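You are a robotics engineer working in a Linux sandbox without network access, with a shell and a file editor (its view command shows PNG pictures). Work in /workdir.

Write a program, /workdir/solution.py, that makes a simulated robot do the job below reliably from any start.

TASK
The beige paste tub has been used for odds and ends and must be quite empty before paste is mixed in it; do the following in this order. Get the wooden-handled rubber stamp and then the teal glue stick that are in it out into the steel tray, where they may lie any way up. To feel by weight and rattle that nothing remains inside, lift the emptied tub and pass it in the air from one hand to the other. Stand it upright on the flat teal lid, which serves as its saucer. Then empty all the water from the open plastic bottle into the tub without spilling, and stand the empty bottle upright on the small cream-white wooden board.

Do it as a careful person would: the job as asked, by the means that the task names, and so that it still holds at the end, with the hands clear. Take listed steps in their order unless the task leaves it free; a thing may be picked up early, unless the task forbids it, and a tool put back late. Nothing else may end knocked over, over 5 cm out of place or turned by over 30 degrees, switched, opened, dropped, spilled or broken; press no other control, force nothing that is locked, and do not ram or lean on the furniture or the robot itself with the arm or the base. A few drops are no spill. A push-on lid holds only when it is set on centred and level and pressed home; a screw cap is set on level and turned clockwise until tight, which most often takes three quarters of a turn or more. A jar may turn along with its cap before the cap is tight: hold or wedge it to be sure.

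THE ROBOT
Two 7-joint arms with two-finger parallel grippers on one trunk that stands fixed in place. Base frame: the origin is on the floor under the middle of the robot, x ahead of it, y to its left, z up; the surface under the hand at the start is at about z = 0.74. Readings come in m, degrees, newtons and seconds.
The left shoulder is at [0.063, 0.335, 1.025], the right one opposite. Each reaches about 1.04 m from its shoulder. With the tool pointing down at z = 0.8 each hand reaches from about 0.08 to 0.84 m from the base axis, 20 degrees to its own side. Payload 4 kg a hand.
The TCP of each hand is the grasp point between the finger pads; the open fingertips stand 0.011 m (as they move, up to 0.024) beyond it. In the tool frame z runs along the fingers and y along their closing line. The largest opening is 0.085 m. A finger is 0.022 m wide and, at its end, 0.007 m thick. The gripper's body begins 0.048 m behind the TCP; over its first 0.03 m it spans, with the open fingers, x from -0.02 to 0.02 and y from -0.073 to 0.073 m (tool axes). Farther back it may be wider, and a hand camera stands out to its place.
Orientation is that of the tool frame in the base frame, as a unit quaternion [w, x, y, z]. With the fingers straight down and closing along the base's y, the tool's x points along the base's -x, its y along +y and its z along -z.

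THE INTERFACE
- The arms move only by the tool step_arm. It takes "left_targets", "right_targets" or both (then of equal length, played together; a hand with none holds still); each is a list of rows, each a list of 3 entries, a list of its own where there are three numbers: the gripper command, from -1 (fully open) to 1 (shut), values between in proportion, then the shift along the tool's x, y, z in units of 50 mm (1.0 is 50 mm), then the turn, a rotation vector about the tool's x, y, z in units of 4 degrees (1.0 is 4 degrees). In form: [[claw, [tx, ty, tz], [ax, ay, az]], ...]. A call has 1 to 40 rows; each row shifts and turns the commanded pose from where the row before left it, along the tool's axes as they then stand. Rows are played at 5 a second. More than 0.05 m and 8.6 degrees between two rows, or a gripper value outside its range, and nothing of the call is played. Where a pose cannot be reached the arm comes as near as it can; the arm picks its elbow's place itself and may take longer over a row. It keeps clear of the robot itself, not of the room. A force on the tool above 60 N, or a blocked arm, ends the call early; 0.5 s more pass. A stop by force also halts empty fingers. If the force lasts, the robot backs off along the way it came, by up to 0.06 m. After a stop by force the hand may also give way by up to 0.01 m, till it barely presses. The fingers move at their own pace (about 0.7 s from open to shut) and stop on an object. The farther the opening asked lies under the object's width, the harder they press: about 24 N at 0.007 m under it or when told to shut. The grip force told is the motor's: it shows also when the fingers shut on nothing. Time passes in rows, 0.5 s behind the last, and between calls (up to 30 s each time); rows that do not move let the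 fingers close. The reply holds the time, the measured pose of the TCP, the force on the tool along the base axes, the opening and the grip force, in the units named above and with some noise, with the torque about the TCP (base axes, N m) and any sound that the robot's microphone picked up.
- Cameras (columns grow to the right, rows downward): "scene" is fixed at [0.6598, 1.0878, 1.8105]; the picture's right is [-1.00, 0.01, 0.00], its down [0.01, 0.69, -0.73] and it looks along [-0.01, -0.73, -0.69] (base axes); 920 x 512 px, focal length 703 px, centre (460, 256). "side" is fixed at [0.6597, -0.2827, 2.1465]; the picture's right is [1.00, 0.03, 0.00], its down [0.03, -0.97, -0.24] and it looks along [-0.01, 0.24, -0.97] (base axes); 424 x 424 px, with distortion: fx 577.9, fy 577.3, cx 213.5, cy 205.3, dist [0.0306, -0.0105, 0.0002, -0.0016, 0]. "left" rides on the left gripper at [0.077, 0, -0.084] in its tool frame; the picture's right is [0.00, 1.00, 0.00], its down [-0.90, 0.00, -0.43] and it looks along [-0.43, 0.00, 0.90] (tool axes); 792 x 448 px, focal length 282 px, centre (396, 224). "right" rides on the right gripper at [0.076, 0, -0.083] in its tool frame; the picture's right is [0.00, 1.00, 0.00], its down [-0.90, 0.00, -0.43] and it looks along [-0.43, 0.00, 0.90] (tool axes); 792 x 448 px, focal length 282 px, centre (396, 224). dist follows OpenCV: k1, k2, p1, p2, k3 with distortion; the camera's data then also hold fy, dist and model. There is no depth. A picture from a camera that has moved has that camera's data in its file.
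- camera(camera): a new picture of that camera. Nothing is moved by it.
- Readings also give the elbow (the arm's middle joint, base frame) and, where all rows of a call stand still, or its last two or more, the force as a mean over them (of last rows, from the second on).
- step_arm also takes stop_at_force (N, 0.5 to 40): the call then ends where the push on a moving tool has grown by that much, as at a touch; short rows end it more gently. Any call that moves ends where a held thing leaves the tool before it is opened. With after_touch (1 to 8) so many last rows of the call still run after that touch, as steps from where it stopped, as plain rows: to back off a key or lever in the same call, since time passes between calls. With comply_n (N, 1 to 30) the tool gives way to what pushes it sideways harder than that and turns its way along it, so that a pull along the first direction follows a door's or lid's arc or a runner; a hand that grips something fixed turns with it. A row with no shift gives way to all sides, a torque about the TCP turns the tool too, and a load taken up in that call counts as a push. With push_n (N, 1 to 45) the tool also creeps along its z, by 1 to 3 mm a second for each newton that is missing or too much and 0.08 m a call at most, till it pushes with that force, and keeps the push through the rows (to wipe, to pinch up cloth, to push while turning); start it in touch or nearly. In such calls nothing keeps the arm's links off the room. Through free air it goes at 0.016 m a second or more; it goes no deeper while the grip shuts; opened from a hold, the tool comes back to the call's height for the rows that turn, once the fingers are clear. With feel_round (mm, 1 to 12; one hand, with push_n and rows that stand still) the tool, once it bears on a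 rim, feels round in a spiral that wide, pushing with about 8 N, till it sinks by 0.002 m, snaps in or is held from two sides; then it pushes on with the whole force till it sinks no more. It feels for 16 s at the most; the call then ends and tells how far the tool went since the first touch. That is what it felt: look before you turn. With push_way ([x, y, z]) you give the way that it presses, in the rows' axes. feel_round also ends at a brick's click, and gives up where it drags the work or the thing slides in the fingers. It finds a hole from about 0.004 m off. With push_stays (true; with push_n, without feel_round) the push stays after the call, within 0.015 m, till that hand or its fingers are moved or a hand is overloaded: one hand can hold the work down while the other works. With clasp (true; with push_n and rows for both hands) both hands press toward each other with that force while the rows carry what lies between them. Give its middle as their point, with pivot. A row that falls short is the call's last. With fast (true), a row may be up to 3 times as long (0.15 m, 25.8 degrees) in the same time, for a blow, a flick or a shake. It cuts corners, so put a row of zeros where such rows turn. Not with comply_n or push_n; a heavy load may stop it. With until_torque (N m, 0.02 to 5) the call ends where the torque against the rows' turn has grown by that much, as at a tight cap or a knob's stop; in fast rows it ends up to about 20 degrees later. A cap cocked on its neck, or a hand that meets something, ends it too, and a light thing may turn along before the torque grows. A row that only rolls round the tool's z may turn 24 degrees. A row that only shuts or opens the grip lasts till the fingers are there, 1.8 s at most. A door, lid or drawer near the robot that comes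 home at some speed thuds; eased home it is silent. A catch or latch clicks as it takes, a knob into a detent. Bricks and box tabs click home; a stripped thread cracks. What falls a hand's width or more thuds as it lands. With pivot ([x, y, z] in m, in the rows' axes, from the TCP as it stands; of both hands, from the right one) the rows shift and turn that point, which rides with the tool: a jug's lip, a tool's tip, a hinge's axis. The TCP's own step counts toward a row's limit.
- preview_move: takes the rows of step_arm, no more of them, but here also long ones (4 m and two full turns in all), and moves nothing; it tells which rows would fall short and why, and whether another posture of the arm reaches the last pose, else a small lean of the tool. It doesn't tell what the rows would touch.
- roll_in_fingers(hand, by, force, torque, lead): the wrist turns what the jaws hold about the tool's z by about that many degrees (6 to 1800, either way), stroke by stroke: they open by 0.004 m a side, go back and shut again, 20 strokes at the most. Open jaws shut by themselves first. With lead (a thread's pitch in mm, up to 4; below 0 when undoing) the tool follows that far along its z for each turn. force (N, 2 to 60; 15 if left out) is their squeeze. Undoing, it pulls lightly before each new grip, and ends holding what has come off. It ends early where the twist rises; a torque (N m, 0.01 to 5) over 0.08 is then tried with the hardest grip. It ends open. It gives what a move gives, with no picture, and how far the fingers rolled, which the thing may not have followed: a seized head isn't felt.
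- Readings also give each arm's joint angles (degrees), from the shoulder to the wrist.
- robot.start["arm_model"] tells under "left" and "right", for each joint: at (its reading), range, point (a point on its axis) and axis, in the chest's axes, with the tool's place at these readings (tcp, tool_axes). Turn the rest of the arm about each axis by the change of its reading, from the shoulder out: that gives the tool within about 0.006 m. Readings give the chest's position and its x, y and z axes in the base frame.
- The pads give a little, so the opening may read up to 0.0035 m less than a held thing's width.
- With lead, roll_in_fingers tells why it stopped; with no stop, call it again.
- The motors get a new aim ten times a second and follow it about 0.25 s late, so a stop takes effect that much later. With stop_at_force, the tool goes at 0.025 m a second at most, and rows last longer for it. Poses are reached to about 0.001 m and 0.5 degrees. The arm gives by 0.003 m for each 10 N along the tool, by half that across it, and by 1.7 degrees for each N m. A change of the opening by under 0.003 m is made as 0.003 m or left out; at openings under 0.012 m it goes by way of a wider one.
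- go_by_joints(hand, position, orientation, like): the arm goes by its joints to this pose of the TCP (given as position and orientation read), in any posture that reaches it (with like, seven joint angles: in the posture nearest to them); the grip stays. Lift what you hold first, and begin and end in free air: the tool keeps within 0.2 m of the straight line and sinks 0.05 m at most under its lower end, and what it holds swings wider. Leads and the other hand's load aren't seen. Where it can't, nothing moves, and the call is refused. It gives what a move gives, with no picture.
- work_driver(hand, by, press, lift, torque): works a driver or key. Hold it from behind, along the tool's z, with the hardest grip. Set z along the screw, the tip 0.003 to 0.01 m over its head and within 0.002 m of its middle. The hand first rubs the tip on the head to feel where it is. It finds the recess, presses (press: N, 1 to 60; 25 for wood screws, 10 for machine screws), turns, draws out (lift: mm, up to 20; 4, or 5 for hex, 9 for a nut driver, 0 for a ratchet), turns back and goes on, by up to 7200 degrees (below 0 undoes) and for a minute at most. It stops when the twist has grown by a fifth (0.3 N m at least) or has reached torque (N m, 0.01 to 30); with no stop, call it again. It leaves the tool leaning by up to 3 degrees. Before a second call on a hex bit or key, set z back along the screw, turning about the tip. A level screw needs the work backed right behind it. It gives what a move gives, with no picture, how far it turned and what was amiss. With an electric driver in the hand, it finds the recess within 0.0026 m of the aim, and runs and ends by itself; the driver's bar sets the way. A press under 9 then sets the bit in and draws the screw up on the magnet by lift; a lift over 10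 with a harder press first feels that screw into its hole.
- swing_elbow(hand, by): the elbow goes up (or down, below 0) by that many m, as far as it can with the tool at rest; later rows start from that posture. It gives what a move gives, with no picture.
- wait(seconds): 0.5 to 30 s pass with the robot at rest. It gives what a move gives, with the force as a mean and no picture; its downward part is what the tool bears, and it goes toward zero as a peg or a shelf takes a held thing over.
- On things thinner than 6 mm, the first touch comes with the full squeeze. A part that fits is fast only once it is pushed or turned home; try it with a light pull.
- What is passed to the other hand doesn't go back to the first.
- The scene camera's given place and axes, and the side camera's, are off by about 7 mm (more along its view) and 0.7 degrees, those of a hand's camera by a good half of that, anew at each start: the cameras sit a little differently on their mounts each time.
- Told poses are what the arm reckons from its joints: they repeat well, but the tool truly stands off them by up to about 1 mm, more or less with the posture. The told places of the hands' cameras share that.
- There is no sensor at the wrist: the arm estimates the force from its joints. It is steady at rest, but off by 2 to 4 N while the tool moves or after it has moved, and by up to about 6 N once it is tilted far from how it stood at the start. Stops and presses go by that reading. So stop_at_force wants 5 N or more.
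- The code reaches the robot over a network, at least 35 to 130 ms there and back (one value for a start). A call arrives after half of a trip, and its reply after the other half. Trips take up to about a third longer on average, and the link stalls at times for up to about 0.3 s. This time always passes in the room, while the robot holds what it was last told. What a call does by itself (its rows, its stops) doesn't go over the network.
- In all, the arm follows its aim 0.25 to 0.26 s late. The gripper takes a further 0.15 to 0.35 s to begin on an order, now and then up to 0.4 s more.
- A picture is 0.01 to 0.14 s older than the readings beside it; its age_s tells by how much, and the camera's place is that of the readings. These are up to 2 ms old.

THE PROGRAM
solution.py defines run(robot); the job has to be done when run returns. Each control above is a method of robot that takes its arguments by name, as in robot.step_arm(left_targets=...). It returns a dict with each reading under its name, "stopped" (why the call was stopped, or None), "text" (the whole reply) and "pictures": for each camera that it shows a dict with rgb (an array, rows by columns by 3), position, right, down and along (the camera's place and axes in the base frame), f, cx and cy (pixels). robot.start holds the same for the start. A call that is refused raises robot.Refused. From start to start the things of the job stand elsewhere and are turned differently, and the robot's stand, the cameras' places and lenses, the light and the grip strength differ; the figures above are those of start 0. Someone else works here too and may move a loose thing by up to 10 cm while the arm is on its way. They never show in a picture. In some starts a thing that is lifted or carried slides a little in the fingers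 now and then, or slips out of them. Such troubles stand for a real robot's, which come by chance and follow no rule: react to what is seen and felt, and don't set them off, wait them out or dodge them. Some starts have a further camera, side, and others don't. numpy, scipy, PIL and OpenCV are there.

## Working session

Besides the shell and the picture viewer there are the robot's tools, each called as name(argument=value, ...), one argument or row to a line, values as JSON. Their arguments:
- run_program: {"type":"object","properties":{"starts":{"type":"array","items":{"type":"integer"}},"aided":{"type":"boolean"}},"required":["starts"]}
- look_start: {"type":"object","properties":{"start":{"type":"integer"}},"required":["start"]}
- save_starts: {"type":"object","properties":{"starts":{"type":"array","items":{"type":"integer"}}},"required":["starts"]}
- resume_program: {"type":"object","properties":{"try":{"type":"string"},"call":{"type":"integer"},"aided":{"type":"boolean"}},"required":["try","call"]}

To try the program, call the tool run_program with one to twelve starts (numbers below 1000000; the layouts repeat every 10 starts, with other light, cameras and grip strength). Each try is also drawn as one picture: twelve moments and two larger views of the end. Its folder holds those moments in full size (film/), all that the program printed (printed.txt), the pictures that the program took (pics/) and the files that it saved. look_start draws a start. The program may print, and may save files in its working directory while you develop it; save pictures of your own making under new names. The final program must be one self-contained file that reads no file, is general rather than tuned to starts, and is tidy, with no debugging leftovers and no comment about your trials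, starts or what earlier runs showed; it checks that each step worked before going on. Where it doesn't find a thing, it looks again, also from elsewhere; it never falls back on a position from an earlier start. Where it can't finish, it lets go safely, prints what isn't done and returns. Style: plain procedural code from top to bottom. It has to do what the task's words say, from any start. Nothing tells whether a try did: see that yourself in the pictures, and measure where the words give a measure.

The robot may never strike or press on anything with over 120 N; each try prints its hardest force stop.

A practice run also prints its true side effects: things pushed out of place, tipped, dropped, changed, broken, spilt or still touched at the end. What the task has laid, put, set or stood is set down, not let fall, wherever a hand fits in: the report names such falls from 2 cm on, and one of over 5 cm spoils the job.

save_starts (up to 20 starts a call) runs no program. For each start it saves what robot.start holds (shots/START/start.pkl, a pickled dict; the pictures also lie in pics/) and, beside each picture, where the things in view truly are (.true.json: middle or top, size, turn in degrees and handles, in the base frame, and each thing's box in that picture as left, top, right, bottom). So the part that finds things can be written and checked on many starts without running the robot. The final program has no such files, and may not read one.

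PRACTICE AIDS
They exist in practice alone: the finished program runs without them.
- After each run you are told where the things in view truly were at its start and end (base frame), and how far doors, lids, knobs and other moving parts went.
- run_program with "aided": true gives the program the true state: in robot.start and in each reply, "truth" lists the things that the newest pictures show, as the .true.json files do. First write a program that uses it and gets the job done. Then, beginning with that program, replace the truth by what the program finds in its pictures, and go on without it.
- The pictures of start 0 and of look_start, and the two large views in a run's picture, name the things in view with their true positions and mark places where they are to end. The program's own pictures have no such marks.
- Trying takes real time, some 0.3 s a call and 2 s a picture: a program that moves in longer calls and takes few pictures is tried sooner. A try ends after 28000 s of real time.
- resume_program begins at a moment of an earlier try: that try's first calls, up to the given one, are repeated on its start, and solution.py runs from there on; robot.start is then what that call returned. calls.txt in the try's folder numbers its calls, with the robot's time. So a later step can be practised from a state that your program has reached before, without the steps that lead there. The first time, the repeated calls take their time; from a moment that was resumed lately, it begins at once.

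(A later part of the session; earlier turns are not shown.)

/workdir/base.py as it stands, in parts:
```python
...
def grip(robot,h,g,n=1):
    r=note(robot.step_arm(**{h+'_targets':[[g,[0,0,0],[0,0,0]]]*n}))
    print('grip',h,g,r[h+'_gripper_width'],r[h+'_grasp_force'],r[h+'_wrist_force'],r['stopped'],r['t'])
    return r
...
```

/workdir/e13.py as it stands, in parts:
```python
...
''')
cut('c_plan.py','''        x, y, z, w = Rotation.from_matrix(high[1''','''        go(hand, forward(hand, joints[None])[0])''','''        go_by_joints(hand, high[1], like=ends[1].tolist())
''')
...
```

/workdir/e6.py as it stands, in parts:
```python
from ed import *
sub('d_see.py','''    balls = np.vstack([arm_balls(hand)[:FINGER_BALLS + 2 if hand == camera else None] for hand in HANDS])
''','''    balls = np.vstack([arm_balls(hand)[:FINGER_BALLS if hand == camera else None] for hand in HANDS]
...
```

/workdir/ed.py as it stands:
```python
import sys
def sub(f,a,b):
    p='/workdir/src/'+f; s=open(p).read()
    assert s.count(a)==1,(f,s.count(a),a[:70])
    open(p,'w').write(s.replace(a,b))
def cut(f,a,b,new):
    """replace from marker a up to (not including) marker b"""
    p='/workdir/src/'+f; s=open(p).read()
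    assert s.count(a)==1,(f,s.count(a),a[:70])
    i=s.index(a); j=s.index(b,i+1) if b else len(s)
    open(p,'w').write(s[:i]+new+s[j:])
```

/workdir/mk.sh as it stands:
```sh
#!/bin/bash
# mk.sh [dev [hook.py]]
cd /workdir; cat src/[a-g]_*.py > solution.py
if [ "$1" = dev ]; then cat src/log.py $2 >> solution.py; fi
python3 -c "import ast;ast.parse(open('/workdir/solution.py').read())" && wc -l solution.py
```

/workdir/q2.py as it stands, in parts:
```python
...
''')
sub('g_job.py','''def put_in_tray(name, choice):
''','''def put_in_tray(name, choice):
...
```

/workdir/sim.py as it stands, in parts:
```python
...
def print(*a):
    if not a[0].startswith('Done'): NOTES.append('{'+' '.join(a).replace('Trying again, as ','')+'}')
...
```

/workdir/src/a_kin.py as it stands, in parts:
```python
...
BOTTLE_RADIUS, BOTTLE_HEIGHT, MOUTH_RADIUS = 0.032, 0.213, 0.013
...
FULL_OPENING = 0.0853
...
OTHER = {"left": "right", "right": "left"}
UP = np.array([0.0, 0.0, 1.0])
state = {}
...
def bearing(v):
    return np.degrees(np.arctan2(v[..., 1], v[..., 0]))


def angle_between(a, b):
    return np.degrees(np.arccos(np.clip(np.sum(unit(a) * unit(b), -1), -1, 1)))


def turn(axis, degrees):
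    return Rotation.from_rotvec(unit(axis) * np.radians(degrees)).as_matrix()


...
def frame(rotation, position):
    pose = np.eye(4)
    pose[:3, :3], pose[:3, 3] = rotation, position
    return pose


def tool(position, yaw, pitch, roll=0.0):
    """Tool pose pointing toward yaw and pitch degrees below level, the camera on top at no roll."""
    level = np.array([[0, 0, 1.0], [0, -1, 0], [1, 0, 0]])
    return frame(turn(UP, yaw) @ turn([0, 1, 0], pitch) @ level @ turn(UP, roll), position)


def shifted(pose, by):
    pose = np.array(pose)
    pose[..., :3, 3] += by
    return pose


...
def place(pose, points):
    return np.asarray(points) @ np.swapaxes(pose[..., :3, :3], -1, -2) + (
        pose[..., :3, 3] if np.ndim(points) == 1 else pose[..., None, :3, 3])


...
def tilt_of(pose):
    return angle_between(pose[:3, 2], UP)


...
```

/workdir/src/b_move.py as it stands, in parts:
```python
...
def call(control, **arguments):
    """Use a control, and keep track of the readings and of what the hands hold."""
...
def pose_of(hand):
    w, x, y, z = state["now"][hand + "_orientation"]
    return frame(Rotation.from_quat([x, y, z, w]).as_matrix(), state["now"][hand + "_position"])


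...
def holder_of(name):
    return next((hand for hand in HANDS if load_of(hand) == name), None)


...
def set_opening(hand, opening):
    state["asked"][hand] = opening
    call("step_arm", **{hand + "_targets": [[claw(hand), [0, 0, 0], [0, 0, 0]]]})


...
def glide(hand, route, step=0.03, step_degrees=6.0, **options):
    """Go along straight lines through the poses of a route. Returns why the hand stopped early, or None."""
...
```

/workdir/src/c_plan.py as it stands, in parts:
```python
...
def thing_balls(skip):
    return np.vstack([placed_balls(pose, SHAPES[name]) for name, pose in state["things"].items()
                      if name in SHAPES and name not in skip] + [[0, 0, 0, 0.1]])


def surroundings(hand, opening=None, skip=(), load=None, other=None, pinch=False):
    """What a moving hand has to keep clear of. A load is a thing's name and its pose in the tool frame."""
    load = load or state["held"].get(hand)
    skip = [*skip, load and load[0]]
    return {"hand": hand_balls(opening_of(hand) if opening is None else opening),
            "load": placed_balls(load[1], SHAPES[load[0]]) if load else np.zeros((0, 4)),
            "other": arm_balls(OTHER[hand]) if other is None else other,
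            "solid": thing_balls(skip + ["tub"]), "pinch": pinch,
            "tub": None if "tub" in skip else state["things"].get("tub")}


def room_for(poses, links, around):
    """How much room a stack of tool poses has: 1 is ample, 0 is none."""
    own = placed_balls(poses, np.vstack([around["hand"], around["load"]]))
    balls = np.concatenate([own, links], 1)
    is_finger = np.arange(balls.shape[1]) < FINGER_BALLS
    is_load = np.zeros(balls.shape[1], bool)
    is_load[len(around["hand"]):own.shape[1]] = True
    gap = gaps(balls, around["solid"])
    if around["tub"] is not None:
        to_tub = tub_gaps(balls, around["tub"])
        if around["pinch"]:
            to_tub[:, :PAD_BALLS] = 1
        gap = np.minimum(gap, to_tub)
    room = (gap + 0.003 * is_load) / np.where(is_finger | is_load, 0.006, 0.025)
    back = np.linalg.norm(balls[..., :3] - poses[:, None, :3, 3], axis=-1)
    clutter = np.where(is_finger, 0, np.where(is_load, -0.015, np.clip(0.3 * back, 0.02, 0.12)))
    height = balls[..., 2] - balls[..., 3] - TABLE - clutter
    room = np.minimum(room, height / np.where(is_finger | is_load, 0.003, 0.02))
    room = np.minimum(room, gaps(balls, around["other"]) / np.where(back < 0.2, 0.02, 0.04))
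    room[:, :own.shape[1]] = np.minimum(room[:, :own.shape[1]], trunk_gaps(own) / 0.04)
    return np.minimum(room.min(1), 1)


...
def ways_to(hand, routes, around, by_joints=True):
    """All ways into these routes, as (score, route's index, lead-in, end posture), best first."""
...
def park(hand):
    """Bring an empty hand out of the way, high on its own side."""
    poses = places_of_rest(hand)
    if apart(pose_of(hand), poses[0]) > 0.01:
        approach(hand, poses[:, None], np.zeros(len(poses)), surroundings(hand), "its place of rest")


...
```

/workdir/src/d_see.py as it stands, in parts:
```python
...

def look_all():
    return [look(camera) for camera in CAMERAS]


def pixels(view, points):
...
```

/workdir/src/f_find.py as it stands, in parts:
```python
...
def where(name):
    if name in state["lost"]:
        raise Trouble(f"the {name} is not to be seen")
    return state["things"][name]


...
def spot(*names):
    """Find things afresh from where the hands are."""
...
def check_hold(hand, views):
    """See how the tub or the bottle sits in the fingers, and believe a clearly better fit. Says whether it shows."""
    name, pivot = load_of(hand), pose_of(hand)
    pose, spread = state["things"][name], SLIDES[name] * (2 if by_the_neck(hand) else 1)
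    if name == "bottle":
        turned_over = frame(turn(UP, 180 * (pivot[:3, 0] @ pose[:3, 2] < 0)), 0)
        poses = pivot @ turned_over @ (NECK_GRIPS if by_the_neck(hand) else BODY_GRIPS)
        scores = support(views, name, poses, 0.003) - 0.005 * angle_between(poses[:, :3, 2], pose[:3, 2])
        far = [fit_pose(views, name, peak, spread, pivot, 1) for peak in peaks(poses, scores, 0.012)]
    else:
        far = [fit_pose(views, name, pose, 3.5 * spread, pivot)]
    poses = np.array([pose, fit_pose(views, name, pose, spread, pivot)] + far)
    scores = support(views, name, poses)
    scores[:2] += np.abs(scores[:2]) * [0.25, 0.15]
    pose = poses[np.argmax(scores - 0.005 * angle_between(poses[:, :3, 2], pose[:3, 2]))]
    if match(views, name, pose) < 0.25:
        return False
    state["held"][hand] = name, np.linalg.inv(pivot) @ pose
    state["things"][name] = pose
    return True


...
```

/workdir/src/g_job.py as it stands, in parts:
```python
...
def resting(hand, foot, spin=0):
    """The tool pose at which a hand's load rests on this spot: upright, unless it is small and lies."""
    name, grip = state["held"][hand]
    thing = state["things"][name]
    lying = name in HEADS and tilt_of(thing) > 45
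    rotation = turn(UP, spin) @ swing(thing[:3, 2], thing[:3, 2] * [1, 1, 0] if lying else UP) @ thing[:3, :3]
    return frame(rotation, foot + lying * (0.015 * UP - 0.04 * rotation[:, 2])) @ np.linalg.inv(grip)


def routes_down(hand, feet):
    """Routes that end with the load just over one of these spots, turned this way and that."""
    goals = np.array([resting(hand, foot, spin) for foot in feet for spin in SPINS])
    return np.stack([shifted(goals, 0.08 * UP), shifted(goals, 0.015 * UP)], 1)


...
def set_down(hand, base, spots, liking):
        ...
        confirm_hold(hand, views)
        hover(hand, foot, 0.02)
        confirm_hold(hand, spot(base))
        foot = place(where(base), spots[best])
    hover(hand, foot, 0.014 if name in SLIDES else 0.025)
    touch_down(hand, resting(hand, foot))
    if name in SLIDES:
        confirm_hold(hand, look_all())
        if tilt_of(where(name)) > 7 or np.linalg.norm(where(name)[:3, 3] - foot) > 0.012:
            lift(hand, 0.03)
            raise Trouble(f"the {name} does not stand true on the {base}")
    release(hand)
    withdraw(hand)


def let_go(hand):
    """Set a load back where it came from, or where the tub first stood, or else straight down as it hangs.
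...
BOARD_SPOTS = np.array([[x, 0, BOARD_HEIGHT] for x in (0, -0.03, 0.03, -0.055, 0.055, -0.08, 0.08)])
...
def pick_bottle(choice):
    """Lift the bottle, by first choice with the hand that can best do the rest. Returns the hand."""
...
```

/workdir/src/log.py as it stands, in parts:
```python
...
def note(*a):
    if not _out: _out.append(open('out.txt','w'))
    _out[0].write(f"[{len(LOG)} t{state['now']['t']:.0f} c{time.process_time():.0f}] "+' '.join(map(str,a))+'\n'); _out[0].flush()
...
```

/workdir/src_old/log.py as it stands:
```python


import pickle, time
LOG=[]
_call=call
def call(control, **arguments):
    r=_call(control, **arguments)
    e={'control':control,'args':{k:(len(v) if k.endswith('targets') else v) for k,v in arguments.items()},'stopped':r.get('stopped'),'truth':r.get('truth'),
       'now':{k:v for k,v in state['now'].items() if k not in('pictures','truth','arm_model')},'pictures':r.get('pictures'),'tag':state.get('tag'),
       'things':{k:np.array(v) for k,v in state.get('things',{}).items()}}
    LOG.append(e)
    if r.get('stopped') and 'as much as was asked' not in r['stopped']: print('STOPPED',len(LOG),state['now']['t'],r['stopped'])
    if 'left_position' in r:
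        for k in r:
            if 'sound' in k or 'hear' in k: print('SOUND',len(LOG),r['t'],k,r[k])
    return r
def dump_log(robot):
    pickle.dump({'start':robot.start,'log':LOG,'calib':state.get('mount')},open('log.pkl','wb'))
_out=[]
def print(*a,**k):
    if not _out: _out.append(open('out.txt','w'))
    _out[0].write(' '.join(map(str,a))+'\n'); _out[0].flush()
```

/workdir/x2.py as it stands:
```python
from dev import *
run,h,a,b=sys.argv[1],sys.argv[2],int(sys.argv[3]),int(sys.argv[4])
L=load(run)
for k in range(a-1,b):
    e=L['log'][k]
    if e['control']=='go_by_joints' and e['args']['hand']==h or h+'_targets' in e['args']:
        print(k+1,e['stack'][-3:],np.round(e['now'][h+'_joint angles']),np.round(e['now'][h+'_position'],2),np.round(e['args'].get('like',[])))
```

```bash
cd /workdir && cp -r src src_v1 && cat > q5.py <<'E'
from ed import *
sub('c_plan.py','''    """What a moving hand has to keep clear of. A load is a thing's name and its pose in the tool frame."""
    load = load or state["held"].get(hand)
    skip = [*skip, load and load[0]]
''','''    """What a moving hand has to keep clear of. A load is a thing's name and its pose in the tool frame.

    A bottle that sits about square to the fingers needs a level hand, which leaves less room for the table's clutter."""
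    load = load or state["held"].get(hand)
    skip = [*skip, load and load[0]]
    level = load and load[0] == "bottle" and tilt_of(load[1]) < 105
''')
sub('c_plan.py','''"solid": thing_balls(skip + ["tub"]), "pinch": pinch,''','''"solid": thing_balls(skip + ["tub"]), "pinch": pinch, "clutter": 0.5 if level else 1,''')
sub('c_plan.py','''    clutter = np.where(is_finger, 0, np.where(is_load, -0.015, np.clip(0.3 * back, 0.02, 0.12)))
''','''    clutter = np.where(is_finger, 0, np.where(is_load, -0.015, around["clutter"] * np.clip(0.3 * back, 0.02, 0.12)))
''')
sub('g_job.py','''    """The tool pose at which a hand's load rests on this spot: upright, unless it is small and lies."""
''','''    """The tool pose at which a hand's load rests on this spot: upright, unless it is small and lies.

    The bottle rights itself from a slight lean, so it is given one where the hand would else come too low."""
''')
sub('g_job.py','''    return frame(rotation, foot + lying * (0.015 * UP - 0.04 * rotation[:, 2])) @ np.linalg.inv(grip)
''','''    if name == "bottle":
        lean = np.clip(95 - tilt_of(grip), 0, 7)
        rotation = turn(np.cross(UP, rotation @ grip[2, :3]), lean) @ rotation
        foot = foot + BOTTLE_RADIUS * np.radians(lean) * UP
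    return frame(rotation, foot + lying * (0.015 * UP - 0.04 * rotation[:, 2])) @ np.linalg.inv(grip)
''')
sub('g_job.py','''tilt_of(where(name)) > 7 or''','''tilt_of(where(name)) > 10 or''')
sub('d_see.py','''def look_all():
''','''def look_all():
    if any(state["now"][hand + "_grasp_force"] < 10 for hand in state["held"]):
        call("wait", seconds=1)  # A load in a slack grip is on the move, and each picture would show it elsewhere.
''')
E
python3 q5.py && awk 'length>120 {print FILENAME": "FNR}' src/[a-g]_*.py; cat > hl.py <<'E'

import os,re
START=int(re.findall(r'start(\d+)',os.getcwd())[-1]) if 'start' in os.getcwd() else -1
MODE={643:('empty',0),180:('empty',0),181:('full',0),184:('empty',-7),189:('full',0),186:('full',-5),187:('empty',0),185:('empty',-3)}.get(START,('none',0))
_armed=[MODE[0]=='full']; _t2=take
def take(hand,name,route):
    if name!='bottle' or not _armed[0]: return _t2(hand,name,route)
    _armed[0]=False
    _t2(hand,name,route); held=state['held'].pop(hand); set_opening(hand,FULL_OPENING)
    p=route[-1]; q=tool(p[:3,3]+0.004*UP,bearing(p[:3,2]),MODE[1]); glide(hand,q,0.01,3,stop_at_force=12); set_opening(hand,0)
    note('HOOK level grip',MODE,90-angle_between(pose_of(hand)[:3,2],-UP))
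    glide(hand,shifted(q,0.03*UP),0.005); glide(hand,shifted(p,0.035*UP),0.01,3); state['held'][hand]=held; call('wait',seconds=0.5)
_sb=stand_bottle; _did=[]
def stand_bottle(choice):
    if MODE[0]=='empty' and not _did:
        _did.append(1); hand=holder_of('bottle'); park(OTHER[hand]); let_go(hand); spot('bottle'); _armed[0]=True; pick_bottle(0)
    _sb(choice)
E
./mk.sh dev hl.py; cat dev.py | head -40
```

```text
src/c_plan.py: 35
1833 solution.py
import pickle,sys,os,glob
src=''.join(open(f).read() for f in sorted(glob.glob('/workdir/src/[a-g]_*.py')))
exec(compile(src,'all','exec'))
np.set_printoptions(precision=4,suppress=True,linewidth=200)
NAMES={'tub':'paste tub','lid':'tub lid','bottle':'water bottle','board':'primed board','tray':'steel tray','glue':'glue stick','stamp':'rubber stamp'}
def load(run):
    L=pickle.load(open(f'/workdir/runs/{run}/log.pkl','rb'))
    state.clear(); load_arm_models(L['start']); state['mount']={k:np.eye(4) for k in('left','right','scene')}; state['things']={}; state['table colour']={}; state['held']={}; state['came from']={}
    return L
def view(L,i,cam=None):
    if i<0: state['now']=L['start']; return view_of(cam,L['start']['pictures'][cam])
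    e=L['log'][i]; state['now']=e['now']; cam=e['args']['camera']
    return view_of(cam,e['pictures'][cam])
def shots(L): return [(i,e['args']['camera']) for i,e in enumerate(L['log']) if e['control']=='camera']
def tru(L,i,key,field='centre'):
    for j in list(range(i,-2,-1))+list(range(i,len(L['log']))):
        T=L['start']['truth'] if j<0 else L['log'][j]['truth']
        for t in T or []:
            if t['name']==NAMES[key] and field in t: return t
def montage(ims,cols,out='/workdir/v/a.png',scale=1):
    ims=[np.ascontiguousarray(i if i.ndim==3 else np.dstack([i]*3)) for i in ims]
    ims=[i if i.dtype==np.uint8 else np.clip(i*255,0,255).astype(np.uint8) for i in ims]
    if scale!=1: ims=[cv2.resize(i,None,fx=scale,fy=scale,interpolation=cv2.INTER_AREA if scale<1 else cv2.INTER_CUBIC) for i in ims]
    H=max(i.shape[0] for i in ims);W=max(i.shape[1] for i in ims)
    ims=[cv2.copyMakeBorder(i,0,H-i.shape[0]+2,0,W-i.shape[1]+2,0) for i in ims]
    while len(ims)%cols: ims.append(np.zeros_like(ims[0]))
    cv2.imwrite(out,np.vstack([np.hstack(ims[i:i+cols]) for i in range(0,len(ims),cols)])[...,::-1])
def survey_views(L):
    return [view(L,-1,'left'),view(L,-1,'right')]+[view(L,i) for i,c in shots(L)[:4]]+[view(L,-1,'scene')]
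def ready(run,cal=True):
    L=load(run); V=survey_views(L)
    for v in (V[0],V[1],V[-1]): note_table_colour(v)
    if cal: calibrate(V)
    return L,V
def draw(v,name,pose,im=None,col=(255,0,255)):
    im=v['rgb'].copy() if im is None else im
    eye=local(pose,v['pose'][:3,3])
    for c,e in OUTLINES[name]:
        f,b=[((eye-e[:,0])*e[:,k]).sum(1)>0 for k in (2,3)]
        for p in pixels(v,place(pose,e[(f!=b)|(f&((e[:,2]*e[:,3]).sum(1)<0.6)),0])):
```

```bash
cd /workdir && python3 - <<'E'
from ed import *
sub('c_plan.py',"A bottle that sits about square to the fingers needs a level hand, which leaves less room for the table's clutter.","A bottle that sits about square to the fingers needs a level hand, which leaves less room for clutter.")
E
cat > q6.py <<'E'
from dev import *
import dev
for run in ['039_start643','039_start754','034_start180','034_start181','033_start172','033_start175','033_start176','032_start167','032_start169','032_start168']:
    L=load(run); S=dev.state
    i=[k for k,e in enumerate(L['log']) if 'stand_bottle' in e['stack'] and e['held']][0]
    e=L['log'][i]; S['now']=e['now']; S['things']=dict(e['things']); hand=list(e['held'])[0]; out=[]
    for pitch,h in ((20,.115),(10,.115),(0,.12),(0,.09),(-6,.12),(-10,.12),(-10,.10),(-15,.12),(35,.12)):
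        grip=np.linalg.inv(tool(h*UP,0,pitch)); S['held']={hand:('bottle',grip)}; S['things']['bottle']=pose_of(hand)@grip; S['lost']=set()
        w=ways_to(hand,routes_down(hand,place(where('board'),BOARD_SPOTS[:3])),surroundings(hand))
        foot=L['log'][12]['things']['tub'][:3,3]
        w2=ways_to(hand,routes_down(hand,[foot]),surroundings(hand))
        out.append(f"{pitch}/{h}:{w[0][0] if w else -9:.1f},{w2[0][0] if w2 else -9:.1f}")
    print(run[4:],hand[0],' '.join(out),flush=True)
E
timeout 570 python3 q6.py; ./mk.sh dev hl.py
```

```text
start643 r 20/0.115:1.0,0.9 10/0.115:0.6,0.9 0/0.12:0.4,0.9 0/0.09:0.3,0.8 -6/0.12:0.4,0.8 -10/0.12:0.3,0.7 -10/0.1:0.0,-9.0 -15/0.12:-9.0,-9.0 35/0.12:1.0,0.9
start754 r 20/0.115:1.0,0.9 10/0.115:1.0,0.9 0/0.12:0.9,0.9 0/0.09:0.8,1.0 -6/0.12:0.8,0.9 -10/0.12:0.6,0.8 -10/0.1:0.2,-9.0 -15/0.12:-9.0,-9.0 35/0.12:1.0,0.9
start180 l 20/0.115:1.0,0.9 10/0.115:0.9,0.9 0/0.12:0.8,0.8 0/0.09:0.6,0.6 -6/0.12:0.5,0.5 -10/0.12:0.4,0.2 -10/0.1:0.2,-9.0 -15/0.12:-9.0,-9.0 35/0.12:1.0,0.9
start181 r 20/0.115:1.0,0.9 10/0.115:0.7,0.9 0/0.12:0.6,0.9 0/0.09:0.4,0.9 -6/0.12:0.5,0.9 -10/0.12:0.4,0.8 -10/0.1:0.2,-9.0 -15/0.12:-9.0,-9.0 35/0.12:1.0,0.9
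start172 l 20/0.115:1.0,0.9 10/0.115:1.0,0.9 0/0.12:1.0,0.9 0/0.09:1.0,1.0 -6/0.12:1.0,0.9 -10/0.12:1.0,0.8 -10/0.1:0.3,-9.0 -15/0.12:-9.0,-9.0 35/0.12:1.0,0.9
start175 l 20/0.115:1.0,1.0 10/0.115:1.0,1.0 0/0.12:1.0,1.0 0/0.09:1.0,1.0 -6/0.12:1.0,1.0 -10/0.12:1.0,0.9 -10/0.1:0.3,-9.0 -15/0.12:-9.0,-9.0 35/0.12:1.0,1.0
start176 l 20/0.115:1.0,1.0 10/0.115:1.0,1.0 0/0.12:1.0,1.0 0/0.09:1.0,1.0 -6/0.12:1.0,1.0 -10/0.12:1.0,0.9 -10/0.1:0.3,-9.0 -15/0.12:-9.0,-9.0 35/0.12:1.0,1.0
start167 l 20/0.115:1.0,1.0 10/0.115:1.0,1.0 0/0.12:1.0,1.0 0/0.09:1.0,0.9 -6/0.12:1.0,1.0 -10/0.12:1.0,0.9 -10/0.1:0.3,-9.0 -15/0.12:-9.0,-9.0 35/0.12:1.0,1.0
start169 l 20/0.115:1.0,1.0 10/0.115:1.0,1.0 0/0.12:1.0,1.0 0/0.09:1.0,1.0 -6/0.12:1.0,1.0 -10/0.12:0.9,0.8 -10/0.1:0.3,-9.0 -15/0.12:-9.0,-9.0 35/0.12:1.0,1.0
start168 r 20/0.115:1.0,0.9 10/0.115:0.6,0.8 0/0.12:0.4,0.7 0/0.09:0.4,0.5 -6/0.12:0.4,0.5 -10/0.12:0.4,0.4 -10/0.1:0.1,-9.0 -15/0.12:-9.0,-9.0 35/0.12:1.0,0.9
1833 solution.py
```

run_program(
  starts=[643,181,184,189],
  aided=true,
)

```text
start 643: the program ran to its end; ended at 485 s after 248 calls; force stops 0; side effects: none; picture: runs/040_start643/film.png
truly, at the start (base frame, m): rubber stamp middle [0.623, -0.063, 0.791], turned -142.0 degrees; steel tray top [0.466, 0.218, 0.744], turned -166.0 degrees; glue stick middle [0.583, -0.095, 0.808], turned -139.0 degrees; paste tub middle [0.611, -0.071, 0.778], turned -140.0 degrees; tub lid middle [0.475, -0.147, 0.746], turned 146.0 degrees; water bottle middle [0.619, -0.253, 0.846], turned -138.0 degrees; primed board middle [0.873, 0.148, 0.744], turned -50.0 degrees; paper ball middle [0.509, -0.367, 0.757]; sponge middle [0.41, -0.452, 0.756]
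truly, at the end (base frame, m): rubber stamp middle [0.399, 0.199, 0.783], turned -85.0 degrees; steel tray top [0.466, 0.218, 0.744], turned -166.0 degrees; glue stick middle [0.463, 0.219, 0.792], turned -35.0 degrees; paste tub middle [0.476, -0.146, 0.791], turned -13.0 degrees; tub lid middle [0.475, -0.147, 0.746], turned 146.0 degrees; water bottle middle [0.874, 0.151, 0.855], turned -66.0 degrees; primed board middle [0.873, 0.148, 0.744], turned -50.0 degrees; sponge middle [0.41, -0.452, 0.756]; paper ball middle [0.509, -0.367, 0.757]; practice sheet middle [0.593, -0.494, 0.74], its own corners [[0.615, -0.368, 0.74], [0.467, -0.516, 0.74], [0.571, -0.621, 0.74], [0.72, -0.472, 0.74]], 100% lying open; paper ball middle [0.383, -0.551, 0.755]; ruler middle [0.611, 0.28, 0.764], turned -112.0 degrees; shavings drawer middle [0.485, -0.71, 0.763], slid to 0.0 (shut 0.0, open 0.046); pot sharpener middle [0.532, 0.232, 0.76], turned -135.0 degrees; sharpener crank middle [0.443, -0.759, 0.801], turned to 0.0 degrees (shut 0.0, open 360.0); 2B pencil middle [0.728, -0.544, 0.744], turned -131.0 degrees
truly, parts that move: shavings drawer slides from 0 (shut) to 46 (open) mm: 0 at the start, 0 to 0 on the way, 0 at the end; sharpener crank turns from 0 (shut) to 360 (open) degrees: 0 at the start, 0 to 0 on the way, 0 at the end

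start 181: the program ran to its end; ended at 390 s after 214 calls; force stops 0; side effects: none; picture: runs/040_start181/film.png
truly, at the start (base frame, m): rubber stamp middle [0.623, -0.063, 0.791], turned -142.0 degrees; steel tray top [0.466, 0.218, 0.744], turned -166.0 degrees; glue stick middle [0.583, -0.095, 0.808], turned -139.0 degrees; paste tub middle [0.611, -0.071, 0.778], turned -140.0 degrees; tub lid middle [0.448, -0.133, 0.746], turned -5.0 degrees; water bottle middle [0.528, -0.288, 0.846], turned 46.0 degrees; primed board middle [0.88, 0.132, 0.744], turned 29.0 degrees; steel tray middle [0.466, 0.218, 0.753], turned -166.0 degrees; pot sharpener middle [0.532, 0.232, 0.76], turned -135.0 degrees; ruler middle [0.611, 0.28, 0.764], turned -112.0 degrees; paper ball middle [0.509, -0.367, 0.757]; sponge middle [0.41, -0.452, 0.756]
truly, at the end (base frame, m): rubber stamp middle [0.418, 0.203, 0.783], turned -83.0 degrees; steel tray top [0.466, 0.218, 0.744], turned -166.0 degrees; glue stick middle [0.472, 0.239, 0.792], turned -95.0 degrees; paste tub middle [0.45, -0.132, 0.791], turned -135.0 degrees; tub lid middle [0.448, -0.133, 0.746], turned -5.0 degrees; water bottle middle [0.876, 0.129, 0.855], turned 40.0 degrees; primed board middle [0.88, 0.132, 0.744], turned 29.0 degrees; sponge middle [0.41, -0.452, 0.756]; paper ball middle [0.509, -0.367, 0.757]; practice sheet middle [0.593, -0.494, 0.74], its own corners [[0.615, -0.368, 0.74], [0.467, -0.516, 0.74], [0.571, -0.621, 0.74], [0.72, -0.472, 0.74]], 100% lying open; ruler middle [0.611, 0.28, 0.764], turned -112.0 degrees; pot sharpener middle [0.532, 0.232, 0.76], turned -135.0 degrees; 2B pencil middle [0.728, -0.544, 0.744], turned -131.0 degrees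; steel tray middle [0.466, 0.218, 0.753], turned -166.0 degrees; lid middle [0.735, -0.353, 0.746], turned -135.0 degrees; 4B pencil middle [0.755, -0.557, 0.744], turned -137.0 degrees
truly, parts that move: shavings drawer slides from 0 (shut) to 46 (open) mm: 0 at the start, 0 to 0 on the way, 0 at the end

start 184: the program ran to its end; ended at 432 s after 237 calls; force stops 0; side effects: none; picture: runs/040_start184/film.png
truly, at the start (base frame, m): rubber stamp middle [0.659, -0.098, 0.791], turned -142.0 degrees; steel tray top [0.501, 0.183, 0.744], turned -166.0 degrees; glue stick middle [0.619, -0.13, 0.808], turned -139.0 degrees; paste tub middle [0.647, -0.106, 0.778], turned -140.0 degrees; tub lid middle [0.523, -0.201, 0.746], turned 93.0 degrees; water bottle middle [0.874, -0.365, 0.846], turned 101.0 degrees; primed board middle [0.919, 0.12, 0.744], turned 92.0 degrees
truly, at the end (base frame, m): rubber stamp middle [0.451, 0.168, 0.783], turned -100.0 degrees; steel tray top [0.501, 0.183, 0.744], turned -166.0 degrees; glue stick middle [0.507, 0.206, 0.792], turned -35.0 degrees; paste tub middle [0.524, -0.203, 0.791], turned -34.0 degrees; tub lid middle [0.523, -0.202, 0.746], turned 93.0 degrees; water bottle middle [0.914, 0.116, 0.855], turned 113.0 degrees; primed board middle [0.919, 0.12, 0.744], turned 92.0 degrees; sponge middle [0.446, -0.488, 0.756]; paper ball middle [0.544, -0.402, 0.757]; paper ball middle [0.418, -0.587, 0.755]; practice sheet middle [0.629, -0.53, 0.74], its own corners [[0.651, -0.403, 0.74], [0.502, -0.551, 0.74], [0.607, -0.656, 0.74], [0.755, -0.508, 0.74]], 100% lying open; ruler middle [0.646, 0.244, 0.764], turned -112.0 degrees; shavings drawer middle [0.521, -0.745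, 0.763], slid to 0.0 (shut 0.0, open 0.046); pot sharpener middle [0.568, 0.196, 0.76], turned -135.0 degrees; lid middle [0.771, -0.389, 0.746], turned -135.0 degrees
truly, parts that move: shavings drawer slides from 0 (shut) to 46 (open) mm: 0 at the start, 0 to 0 on the way, 0 at the end

start 189: the program ran to its end; ended at 393 s after 210 calls; force stops 0; side effects: none; picture: runs/040_start189/film.png
truly, at the start (base frame, m): rubber stamp middle [0.694, -0.063, 0.791], turned -142.0 degrees; steel tray top [0.536, 0.218, 0.744], turned -166.0 degrees; glue stick middle [0.654, -0.095, 0.808], turned -139.0 degrees; paste tub middle [0.682, -0.071, 0.778], turned -140.0 degrees; tub lid middle [0.379, 0.007, 0.746], turned -20.0 degrees; water bottle middle [0.709, -0.26, 0.846], turned 22.0 degrees; primed board middle [0.989, 0.265, 0.744], turned -130.0 degrees; steel tray middle [0.536, 0.218, 0.753], turned -166.0 degrees; pot sharpener middle [0.603, 0.232, 0.76], turned -135.0 degrees; ruler middle [0.681, 0.28, 0.764], turned -112.0 degrees
truly, at the end (base frame, m): rubber stamp middle [0.488, 0.204, 0.783], turned -98.0 degrees; steel tray top [0.536, 0.218, 0.744], turned -166.0 degrees; glue stick middle [0.542, 0.239, 0.792], turned -109.0 degrees; paste tub middle [0.38, 0.007, 0.791], turned -110.0 degrees; tub lid middle [0.379, 0.007, 0.746], turned -20.0 degrees; water bottle middle [0.992, 0.265, 0.854], turned 60.0 degrees; primed board middle [0.989, 0.265, 0.744], turned -130.0 degrees; sponge middle [0.481, -0.452, 0.756]; paper ball middle [0.453, -0.551, 0.755]; paper ball middle [0.579, -0.367, 0.757]; practice sheet middle [0.664, -0.494, 0.74], its own corners [[0.686, -0.368, 0.74], [0.538,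 -0.516, 0.74], [0.642, -0.621, 0.74], [0.791, -0.472, 0.74]], 100% lying open; sharpener crank middle [0.514, -0.759, 0.801], turned to 0.0 degrees (shut 0.0, open 360.0); shavings drawer middle [0.556, -0.71, 0.763], slid to 0.0 (shut 0.0, open 0.046); ruler middle [0.681, 0.28, 0.764], turned -112.0 degrees; pot sharpener middle [0.603, 0.232, 0.76], turned -135.0 degrees; steel tray middle [0.536, 0.218, 0.753], turned -166.0 degrees
truly, parts that move: sharpener crank turns from 0 (shut) to 360 (open) degrees: 0 at the start, 0 to 0 on the way, 0 at the end; shavings drawer slides from 0 (shut) to 46 (open) mm: 0 at the start, 0 to 0 on the way, 0 at the end
```

```bash
cd /workdir && for r in 643 181 184 189; do echo "== $r"; sed -n '/HOOK level/,$p' runs/040_start$r/out.txt | grep -E "HOOK|hold bottle|touch|the board|the tub|find bottle|FAILED|Trying" | sed -E 's/ t[0-9]+ c[0-9]+\]//; s/hold bottle \[[^]]*\]/hold/; s/ +/ /g' | cut -c1-100; done
```

```text
== 643
[206 HOOK level grip ('empty', 0) 0.015133561946925056
[215 enter right the board n197 k11 s0.91 1 [0.87, 0.15, 0.94] y60 p20 dq9
[223 hold 21d ERR [-2, 0, 1] true tilt 20 q0.17->0.54 by 6mm 21d
[228 hold 6d ERR [-2, 0, 1] true tilt 5 q0.55->0.55 by 0mm 0d
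[232 touch right -0.5mm calls 2
[235 hold 6d ERR [-1, 0, 1] true tilt 5 q0.55->0.55 by 0mm 0d
[240 find bottle True [0.874, 0.151, 0.748] 0d ERR [0, 0, 0] true tilt 0 q0.53
[240 Done: stand the bottle on the board
[245 find bottle False [0.874, 0.151, 0.748] 0d ERR [0, 0, 0] true tilt 0 q0.25
[248 find bottle True [0.874, 0.152, 0.748] 0d ERR [0, 1, 0] true tilt 0 q0.43
== 181
[140 HOOK level grip ('full', 0) -1.4210854715202004e-14
[149 enter right the tub n19 k78 s0.96 1 [0.4, -0.14, 0.96] y105 p20 dq116
[156 hold 26d ERR [0, 1, -1] true tilt 26 q0.12->0.65 by 7mm 21d
[161 hold 50d ERR [1, 2, 0] true tilt 50 q0.36->0.47 by 1mm 2d
[166 hold 75d ERR [0, 2, -1] true tilt 75 q0.52->0.52 by 0mm 0d
[171 hold 100d ERR [0, 1, -1] true tilt 100 q0.56->0.66 by 1mm 1d
[176 hold 134d ERR [1, 0, -1] true tilt 134 q0.56->0.56 by 0mm 0d
[181 Done: pour the water into the tub
[184 enter right the board n112 k9 s-0.01 1 [0.89, 0.14, 0.95] y54 p5 dq8
[188 hold 4d ERR [1, 1, -1] true tilt 5 q0.52->0.63 by 2mm 1d
[193 hold 4d ERR [2, 2, -1] true tilt 5 q0.60->0.63 by 1mm 1d
[197 touch right -1.2mm calls 2
[200 hold 4d ERR [2, 1, -1] true tilt 5 q0.59->0.64 by 1mm 1d
[205 find bottle True [0.876, 0.128, 0.748] 0d ERR [0, -1, 0] true tilt 0 q0.62
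[205 Done: stand the bottle on the board
[214 find bottle True [0.875, 0.129, 0.748] 0d ERR [-1, 0, 0] true tilt 0 q0.61
== 184
[202 HOOK level grip ('empty', -7) -7.337335669381659
[211 enter right the board n154 k9 s0.98 1 [0.92, 0.12, 0.94] y45 p20 dq13
[215 hold 26d ERR [6, 3, -2] true tilt 27 q0.12->0.64 by 7mm 26d
[220 hold 7d ERR [4, 3, -1] true tilt 8 q0.59->0.63 by 2mm 1d
[224 touch right -1.2mm calls 2
[227 hold 7d ERR [5, 3, -1] true tilt 9 q0.64->0.64 by 0mm 0d
[232 find bottle True [0.915, 0.115, 0.748] 0d ERR [1, -1, 0] true tilt 0 q0.52
[232 Done: stand the bottle on the board
[237 find bottle True [0.916, 0.114, 0.748] 0d ERR [2, -2, 0] true tilt 0 q0.49
== 189
[140 HOOK level grip ('full', 0) 0.0
[149 enter left the tub n19 k22 s0.96 1 [0.43, -0.01, 0.96] y-105 p20 dq124
[156 hold 26d ERR [0, -2, -1] true tilt 26 q0.24->0.66 by 6mm 21d
[161 hold 51d ERR [2, 1, -2] true tilt 50 q0.38->0.56 by 4mm 2d
[166 hold 76d ERR [1, -2, -1] true tilt 75 q0.44->0.48 by 3mm 1d
[171 hold 100d ERR [1, -2, 0] true tilt 99 q0.43->0.43 by 0mm 0d
[176 hold 133d ERR [0, -3, -2] true tilt 134 q0.29->0.37 by 3mm 2d
[181 Done: pour the water into the tub
[184 enter left the board n180 k18 s0.89 1 [0.99, 0.26, 0.95] y-21 p5 dq7
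[188 hold 5d ERR [0, -1, -2] true tilt 5 q0.57->0.61 by 2mm 1d
[193 hold 6d ERR [1, 1, -1] true tilt 5 q0.50->0.57 by 2mm 1d
[197 touch left -1.9mm calls 2
[200 hold 6d ERR [0, 1, -1] true tilt 5 q0.52->0.52 by 0mm 0d
[205 find bottle True [0.99, 0.264, 0.748] 0d ERR [-2, -1, 1] true tilt 0 q0.54
[205 Done: stand the bottle on the board
[210 find bottle True [0.99, 0.264, 0.748] 0d ERR [-2, -1, 1] true tilt 0 q0.34
```

```bash
cd /workdir && ./mk.sh dev; df -h /workdir | tail -1; du -sh runs
```

```text
1816 solution.py
/dev/vda        252G   17G   65G  21% /
16G	runs
```

run_program(
  starts=[643,754,158,102],
  aided=true,
)

```text
start 643: the program ran to its end; ended at 427 s after 211 calls; force stops 0; side effects: none; picture: runs/041_start643/film.png
truly, at the start (base frame, m): rubber stamp middle [0.623, -0.063, 0.791], turned -142.0 degrees; steel tray top [0.466, 0.218, 0.744], turned -166.0 degrees; glue stick middle [0.583, -0.095, 0.808], turned -139.0 degrees; paste tub middle [0.611, -0.071, 0.778], turned -140.0 degrees; tub lid middle [0.475, -0.147, 0.746], turned 146.0 degrees; water bottle middle [0.619, -0.253, 0.846], turned -138.0 degrees; primed board middle [0.873, 0.148, 0.744], turned -50.0 degrees; paper ball middle [0.509, -0.367, 0.757]; sponge middle [0.41, -0.452, 0.756]
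truly, at the end (base frame, m): rubber stamp middle [0.398, 0.199, 0.783], turned -86.0 degrees; steel tray top [0.466, 0.218, 0.744], turned -166.0 degrees; glue stick middle [0.464, 0.218, 0.792], turned -34.0 degrees; paste tub middle [0.475, -0.146, 0.791], turned 21.0 degrees; tub lid middle [0.475, -0.147, 0.746], turned 146.0 degrees; water bottle middle [0.873, 0.147, 0.855], turned -55.0 degrees; primed board middle [0.873, 0.148, 0.744], turned -50.0 degrees; sponge middle [0.41, -0.452, 0.756]; paper ball middle [0.509, -0.367, 0.757]; practice sheet middle [0.593, -0.494, 0.74], its own corners [[0.615, -0.368, 0.74], [0.467, -0.516, 0.74], [0.571, -0.621, 0.74], [0.72, -0.472, 0.74]], 100% lying open; paper ball middle [0.383, -0.551, 0.755]; ruler middle [0.611, 0.28, 0.764], turned -112.0 degrees; shavings drawer middle [0.485, -0.71, 0.763], slid to 0.0 (shut 0.0, open 0.046); pot sharpener middle [0.532, 0.232, 0.76], turned -135.0 degrees; sharpener crank middle [0.443, -0.759, 0.801], turned to 0.0 degrees (shut 0.0, open 360.0); 2B pencil middle [0.728, -0.544, 0.744], turned -131.0 degrees
truly, parts that move: shavings drawer slides from 0 (shut) to 46 (open) mm: 0 at the start, 0 to 0 on the way, 0 at the end; sharpener crank turns from 0 (shut) to 360 (open) degrees: 0 at the start, 0 to 0 on the way, 0 at the end

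start 754: the program ran to its end; ended at 606 s after 300 calls; force stops 0; side effects: none; picture: runs/041_start754/film.png
truly, at the start (base frame, m): rubber stamp middle [0.659, -0.098, 0.791], turned -142.0 degrees; steel tray top [0.501, 0.183, 0.744], turned -166.0 degrees; glue stick middle [0.619, -0.13, 0.808], turned -139.0 degrees; paste tub middle [0.647, -0.106, 0.778], turned -140.0 degrees; tub lid middle [0.523, -0.201, 0.746], turned 93.0 degrees; water bottle middle [0.874, -0.365, 0.846], turned 101.0 degrees; primed board middle [0.919, 0.12, 0.744], turned 92.0 degrees
truly, at the end (base frame, m): rubber stamp middle [0.461, 0.168, 0.783], turned -99.0 degrees; steel tray top [0.501, 0.183, 0.744], turned -166.0 degrees; glue stick middle [0.513, 0.207, 0.792], turned -20.0 degrees; paste tub middle [0.521, -0.201, 0.791], turned -37.0 degrees; tub lid middle [0.523, -0.202, 0.746], turned 93.0 degrees; water bottle middle [0.919, 0.119, 0.855], turned 112.0 degrees; primed board middle [0.919, 0.12, 0.744], turned 92.0 degrees; sponge middle [0.446, -0.488, 0.756]; paper ball middle [0.544, -0.402, 0.757]; paper ball middle [0.418, -0.587, 0.755]; practice sheet middle [0.629, -0.53, 0.74], its own corners [[0.651, -0.403, 0.74], [0.502, -0.551, 0.74], [0.607, -0.656, 0.74], [0.755, -0.508, 0.74]], 100% lying open; ruler middle [0.646, 0.244, 0.764], turned -112.0 degrees; shavings drawer middle [0.521, -0.745, 0.763], slid to 0.0 (shut 0.0, open 0.046); pot sharpener middle [0.568, 0.196, 0.76], turned -135.0 degrees
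truly, parts that move: shavings drawer slides from 0 (shut) to 46 (open) mm: 0 at the start, 0 to 0 on the way, 0 at the end; sharpener crank turns from 0 (shut) to 360 (open) degrees: 0 at the start, 0 to 0 on the way, 0 at the end
155 Trying again, as the right hand finds no way to the tub.
262 STOPPED stopped in row 18 (right hand): the held thing left the tool; the commanded pose is now the measured one
262 Trying again, as the bottle has slipped in the right hand.

start 158: the program ran to its end; ended at 412 s after 212 calls; force stops 0; side effects: none; picture: runs/041_start158/film.png
truly, at the start (base frame, m): rubber stamp middle [0.659, -0.098, 0.791], turned -142.0 degrees; steel tray top [0.501, 0.183, 0.744], turned -166.0 degrees; glue stick middle [0.619, -0.13, 0.808], turned -139.0 degrees; paste tub middle [0.647, -0.106, 0.778], turned -140.0 degrees; tub lid middle [0.491, -0.171, 0.746], turned 80.0 degrees; water bottle middle [0.722, -0.306, 0.846], turned -38.0 degrees; primed board middle [0.808, 0.098, 0.744], turned 54.0 degrees; steel tray middle [0.501, 0.183, 0.753], turned -166.0 degrees; pot sharpener middle [0.568, 0.196, 0.76], turned -135.0 degrees; ruler middle [0.646, 0.244, 0.764], turned -112.0 degrees
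truly, at the end (base frame, m): rubber stamp middle [0.46, 0.169, 0.783], turned -100.0 degrees; steel tray top [0.501, 0.183, 0.744], turned -166.0 degrees; glue stick middle [0.512, 0.208, 0.792], turned -20.0 degrees; paste tub middle [0.492, -0.171, 0.791], turned -25.0 degrees; tub lid middle [0.491, -0.171, 0.746], turned 80.0 degrees; water bottle middle [0.809, 0.096, 0.855], turned -50.0 degrees; primed board middle [0.808, 0.098, 0.744], turned 54.0 degrees; sponge middle [0.446, -0.488, 0.756]; paper ball middle [0.544, -0.402, 0.757]; paper ball middle [0.418, -0.587, 0.755]; practice sheet middle [0.629, -0.53, 0.74], its own corners [[0.651, -0.403, 0.74], [0.502, -0.551, 0.74], [0.607, -0.656, 0.74], [0.755, -0.508, 0.74]], 100% lying open; ruler middle [0.646, 0.244, 0.764], turned -111.0 degrees; shavings drawer middle [0.521, -0.745, 0.763], slid to 0.0 (shut 0.0, open 0.046); pot sharpener middle [0.568, 0.196, 0.76], turned -135.0 degrees
truly, parts that move: shavings drawer slides from 0 (shut) to 46 (open) mm: 0 at the start, 0 to 0 on the way, 0 at the end; sharpener crank turns from 0 (shut) to 360 (open) degrees: 0 at the start, 0 to 0 on the way, 0 at the end

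start 102: the program ran to its end; ended at 413 s after 204 calls; force stops 0; side effects: none; picture: runs/041_start102/film.png
truly, at the start (base frame, m): rubber stamp middle [0.694, -0.063, 0.791], turned -142.0 degrees; steel tray top [0.536, 0.218, 0.744], turned -166.0 degrees; glue stick middle [0.654, -0.095, 0.808], turned -139.0 degrees; paste tub middle [0.682, -0.071, 0.778], turned -140.0 degrees; tub lid middle [0.501, -0.102, 0.746], turned 33.0 degrees; water bottle middle [0.677, -0.263, 0.846], turned 96.0 degrees; primed board middle [0.952, 0.233, 0.744], turned -142.0 degrees; steel tray middle [0.536, 0.218, 0.753], turned -166.0 degrees; pot sharpener middle [0.603, 0.232, 0.76], turned -135.0 degrees; ruler middle [0.681, 0.28, 0.764], turned -112.0 degrees
truly, at the end (base frame, m): rubber stamp middle [0.477, 0.199, 0.783], turned -98.0 degrees; steel tray top [0.536, 0.218, 0.744], turned -166.0 degrees; glue stick middle [0.532, 0.237, 0.792], turned -109.0 degrees; paste tub middle [0.5, -0.102, 0.791], turned -85.0 degrees; tub lid middle [0.501, -0.102, 0.746], turned 33.0 degrees; water bottle middle [0.951, 0.235, 0.854], turned 146.0 degrees; primed board middle [0.952, 0.233, 0.744], turned -142.0 degrees; sponge middle [0.481, -0.452, 0.756]; paper ball middle [0.453, -0.551, 0.755]; paper ball middle [0.579, -0.367, 0.757]; practice sheet middle [0.664, -0.494, 0.74], its own corners [[0.686, -0.368, 0.74], [0.538, -0.516, 0.74], [0.642, -0.621, 0.74], [0.791, -0.472, 0.74]], 100% lying open; sharpener crank middle [0.514, -0.759, 0.801], turned to 0.0 degrees (shut 0.0, open 360.0); shavings drawer middle [0.556, -0.71, 0.763], slid to 0.0 (shut 0.0, open 0.046); ruler middle [0.681, 0.28, 0.764], turned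 -112.0 degrees; pot sharpener middle [0.603, 0.232, 0.76], turned -135.0 degrees; steel tray middle [0.536, 0.218, 0.753], turned -166.0 degrees
truly, parts that move: sharpener crank turns from 0 (shut) to 360 (open) degrees: 0 at the start, 0 to 0 on the way, 0 at the end; shavings drawer slides from 0 (shut) to 46 (open) mm: 0 at the start, 0 to 0 on the way, 0 at the end
```

```bash
cd /workdir && awk -F'[[ ]' '$2>=136' runs/041_start754/out.txt | grep -v -E "find (lid|tray|glue|stamp|tub|board)|place of rest|a view" | sed -E 's/ t[0-9]+ c[0-9]+\]//; s/ +/ /g' | cut -c1-130; python3 x2.py 041_start754 right 146 156 | cut -c1-150; grep -h "the tub n" runs/039_start754/out.txt runs/040_start184/out.txt| cut -c1-120; for r in 643 158 102; do python3 - <<E
import pickle
L=pickle.load(open('/workdir/runs/041_start$r/log.pkl','rb'))['log']
print($r,[(i+1,h,e['now'][h+'_grasp_force']) for i,e in enumerate(L) for h in e['held'] if e['now'][h+'_grasp_force']<15 and e['control']!='camera'])
E
grep -E "hold .* by ([0-9]{2}mm|[0-9]+mm [0-9]{2}d)" runs/041_start$r/out.txt | cut -c1-130; done
```

```text
[137 take right bottle 0.0597 [2.1, -1.9, 1.0]
[143 enter right the tub n10 k74 s0.96 1 [0.47, -0.2, 0.96] y90 p20 dq141
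[150 enter right the tub n8 k72 s0.46 1 [0.34, -0.12, 0.95] y93 p20 dq104
[155 enter FAILED right the tub 0
[155 Trying again, as the right hand finds no way to the tub.
[161 hold bottle [0.305, -0.091, 0.803] 18d ERR [-1, -2, -1] true tilt 18 q0.06->0.58 by 37mm 10d
[164 enter right a bare spot n28 k10 s0.79 1 [0.87, -0.37, 0.97] y56 p30 dq7
[168 touch right -0.7mm calls 2
[174 find bottle True [0.872, -0.363, 0.74] 0d ERR [0, 1, 1] true tilt 0 q0.55
[176 enter left the tub n366 k80 s0.98 1 [0.25, 0.03, 0.92] y-141 p60 dq13
[181 take left tub 0.0065 [0.7, -3.1, 2.2]
[187 enter left the lid n75 k15 s0.99 1 [0.47, -0.19, 0.91] y-95 p60 dq7
[191 hold tub [0.518, -0.21, 0.833] 1d ERR [0, -2, 0] true tilt 2 q0.21->0.78 by 9mm 2d
[196 hold tub [0.522, -0.204, 0.773] 0d ERR [0, -2, -1] true tilt 1 q0.77->0.77 by 0mm 0d
[200 touch left -0.3mm calls 2
[203 hold tub [0.521, -0.202, 0.753] 0d ERR [0, -1, -1] true tilt 0 q0.77->0.77 by 0mm 0d
[212 enter right the bottle n12 k15 s2.98 1 [0.8, -0.43, 0.99] y45 p21 dq16
[215 find bottle True [0.87, -0.365, 0.74] 0d ERR [-2, -1, 1] true tilt 0 q0.50
[219 find bottle True [0.869, -0.367, 0.74] 0d ERR [-3, -3, 1] true tilt 0 q0.49
[221 take right bottle 0.0608 [-1.1, -2.5, 1.8]
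[227 enter right the tub n10 k74 s0.93 1 [0.47, -0.2, 0.96] y90 p20 dq140
[234 hold bottle [0.438, -0.196, 0.847] 15d ERR [-2, -4, -1] true tilt 15 q0.44->0.58 by 3mm 1d
[239 hold bottle [0.338, -0.167, 0.801] 50d ERR [-2, -1, -1] true tilt 50 q0.40->0.51 by 2mm 1d
[244 hold bottle [0.305, -0.14, 0.825] 75d ERR [-2, -1, 1] true tilt 75 q0.52->0.52 by 0mm 0d
[249 hold bottle [0.321, -0.105, 0.893] 100d ERR [-1, -2, 2] true tilt 100 q0.53->0.53 by 0mm 0d
[254 hold bottle [0.445, -0.074, 1.001] 134d ERR [0, -1, 3] true tilt 134 q0.41->0.41 by 0mm 0d
[259 Done: pour the water into the tub
[262 STOPPED stopped in row 18 (right hand): the held thing left the tool; the commanded pose is now the measured one
[262 SOUND heard: thud
[262 enter FAILED right the board 172
[262 Trying again, as the bottle has slipped in the right hand.
[268 hold bottle [0.661, -0.063, 0.793] 12d ERR [4, -6, 8] true tilt 13 q0.03->0.49 by 99mm 7d
[274 enter right the board n104 k10 s0.98 1 [0.95, 0.14, 1.03] y29 p14 dq44
[278 hold bottle [0.923, 0.13, 0.821] 2d ERR [-1, -2, 1] true tilt 3 q0.22->0.46 by 9mm 2d
[283 hold bottle [0.917, 0.122, 0.767] 1d ERR [-1, -1, 0] true tilt 1 q0.36->0.38 by 2mm 1d
[287 touch right 0.2mm calls 2
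[290 hold bottle [0.918, 0.121, 0.75] 1d ERR [-1, 0, 2] true tilt 1 q0.34->0.35 by 2mm 1d
[295 find bottle True [0.918, 0.119, 0.748] 0d ERR [-1, 0, 0] true tilt 0 q0.48
[295 Done: stand the bottle on the board
[300 find bottle True [0.919, 0.121, 0.748] 0d ERR [0, 2, 0] true tilt 0 q0.52
150 ['enter', 'go', 'glide'] [ -2.  38.  18. 133. -70.  84. 158.] [ 0.34 -0.12  0.95] []
[77 t142 c39]   enter right the tub n394 k58 s0.99 1 [0.69, -0.08, 0.92] y-70 p60 dq12
[93 t165 c41]   enter left the tub n176 k83 s0.97 1 [0.61, 0.06, 1.01] y-93 p49 dq9
[144 t253 c62]   enter right the tub n9 k74 s0.86 4 [0.47, -0.2, 0.96] y90 p20 dq139
[77 t156 c56]   enter right the tub n361 k58 s0.99 1 [0.69, -0.08, 0.92] y-70 p59 dq14
[93 t181 c59]   enter left the tub n178 k71 s0.97 1 [0.62, 0.05, 1.01] y-102 p52 dq10
[143 t268 c84]   enter right the tub n16 k74 s0.96 1 [0.47, -0.2, 0.96] y90 p20 dq137
643 []
158 []
102 []
```

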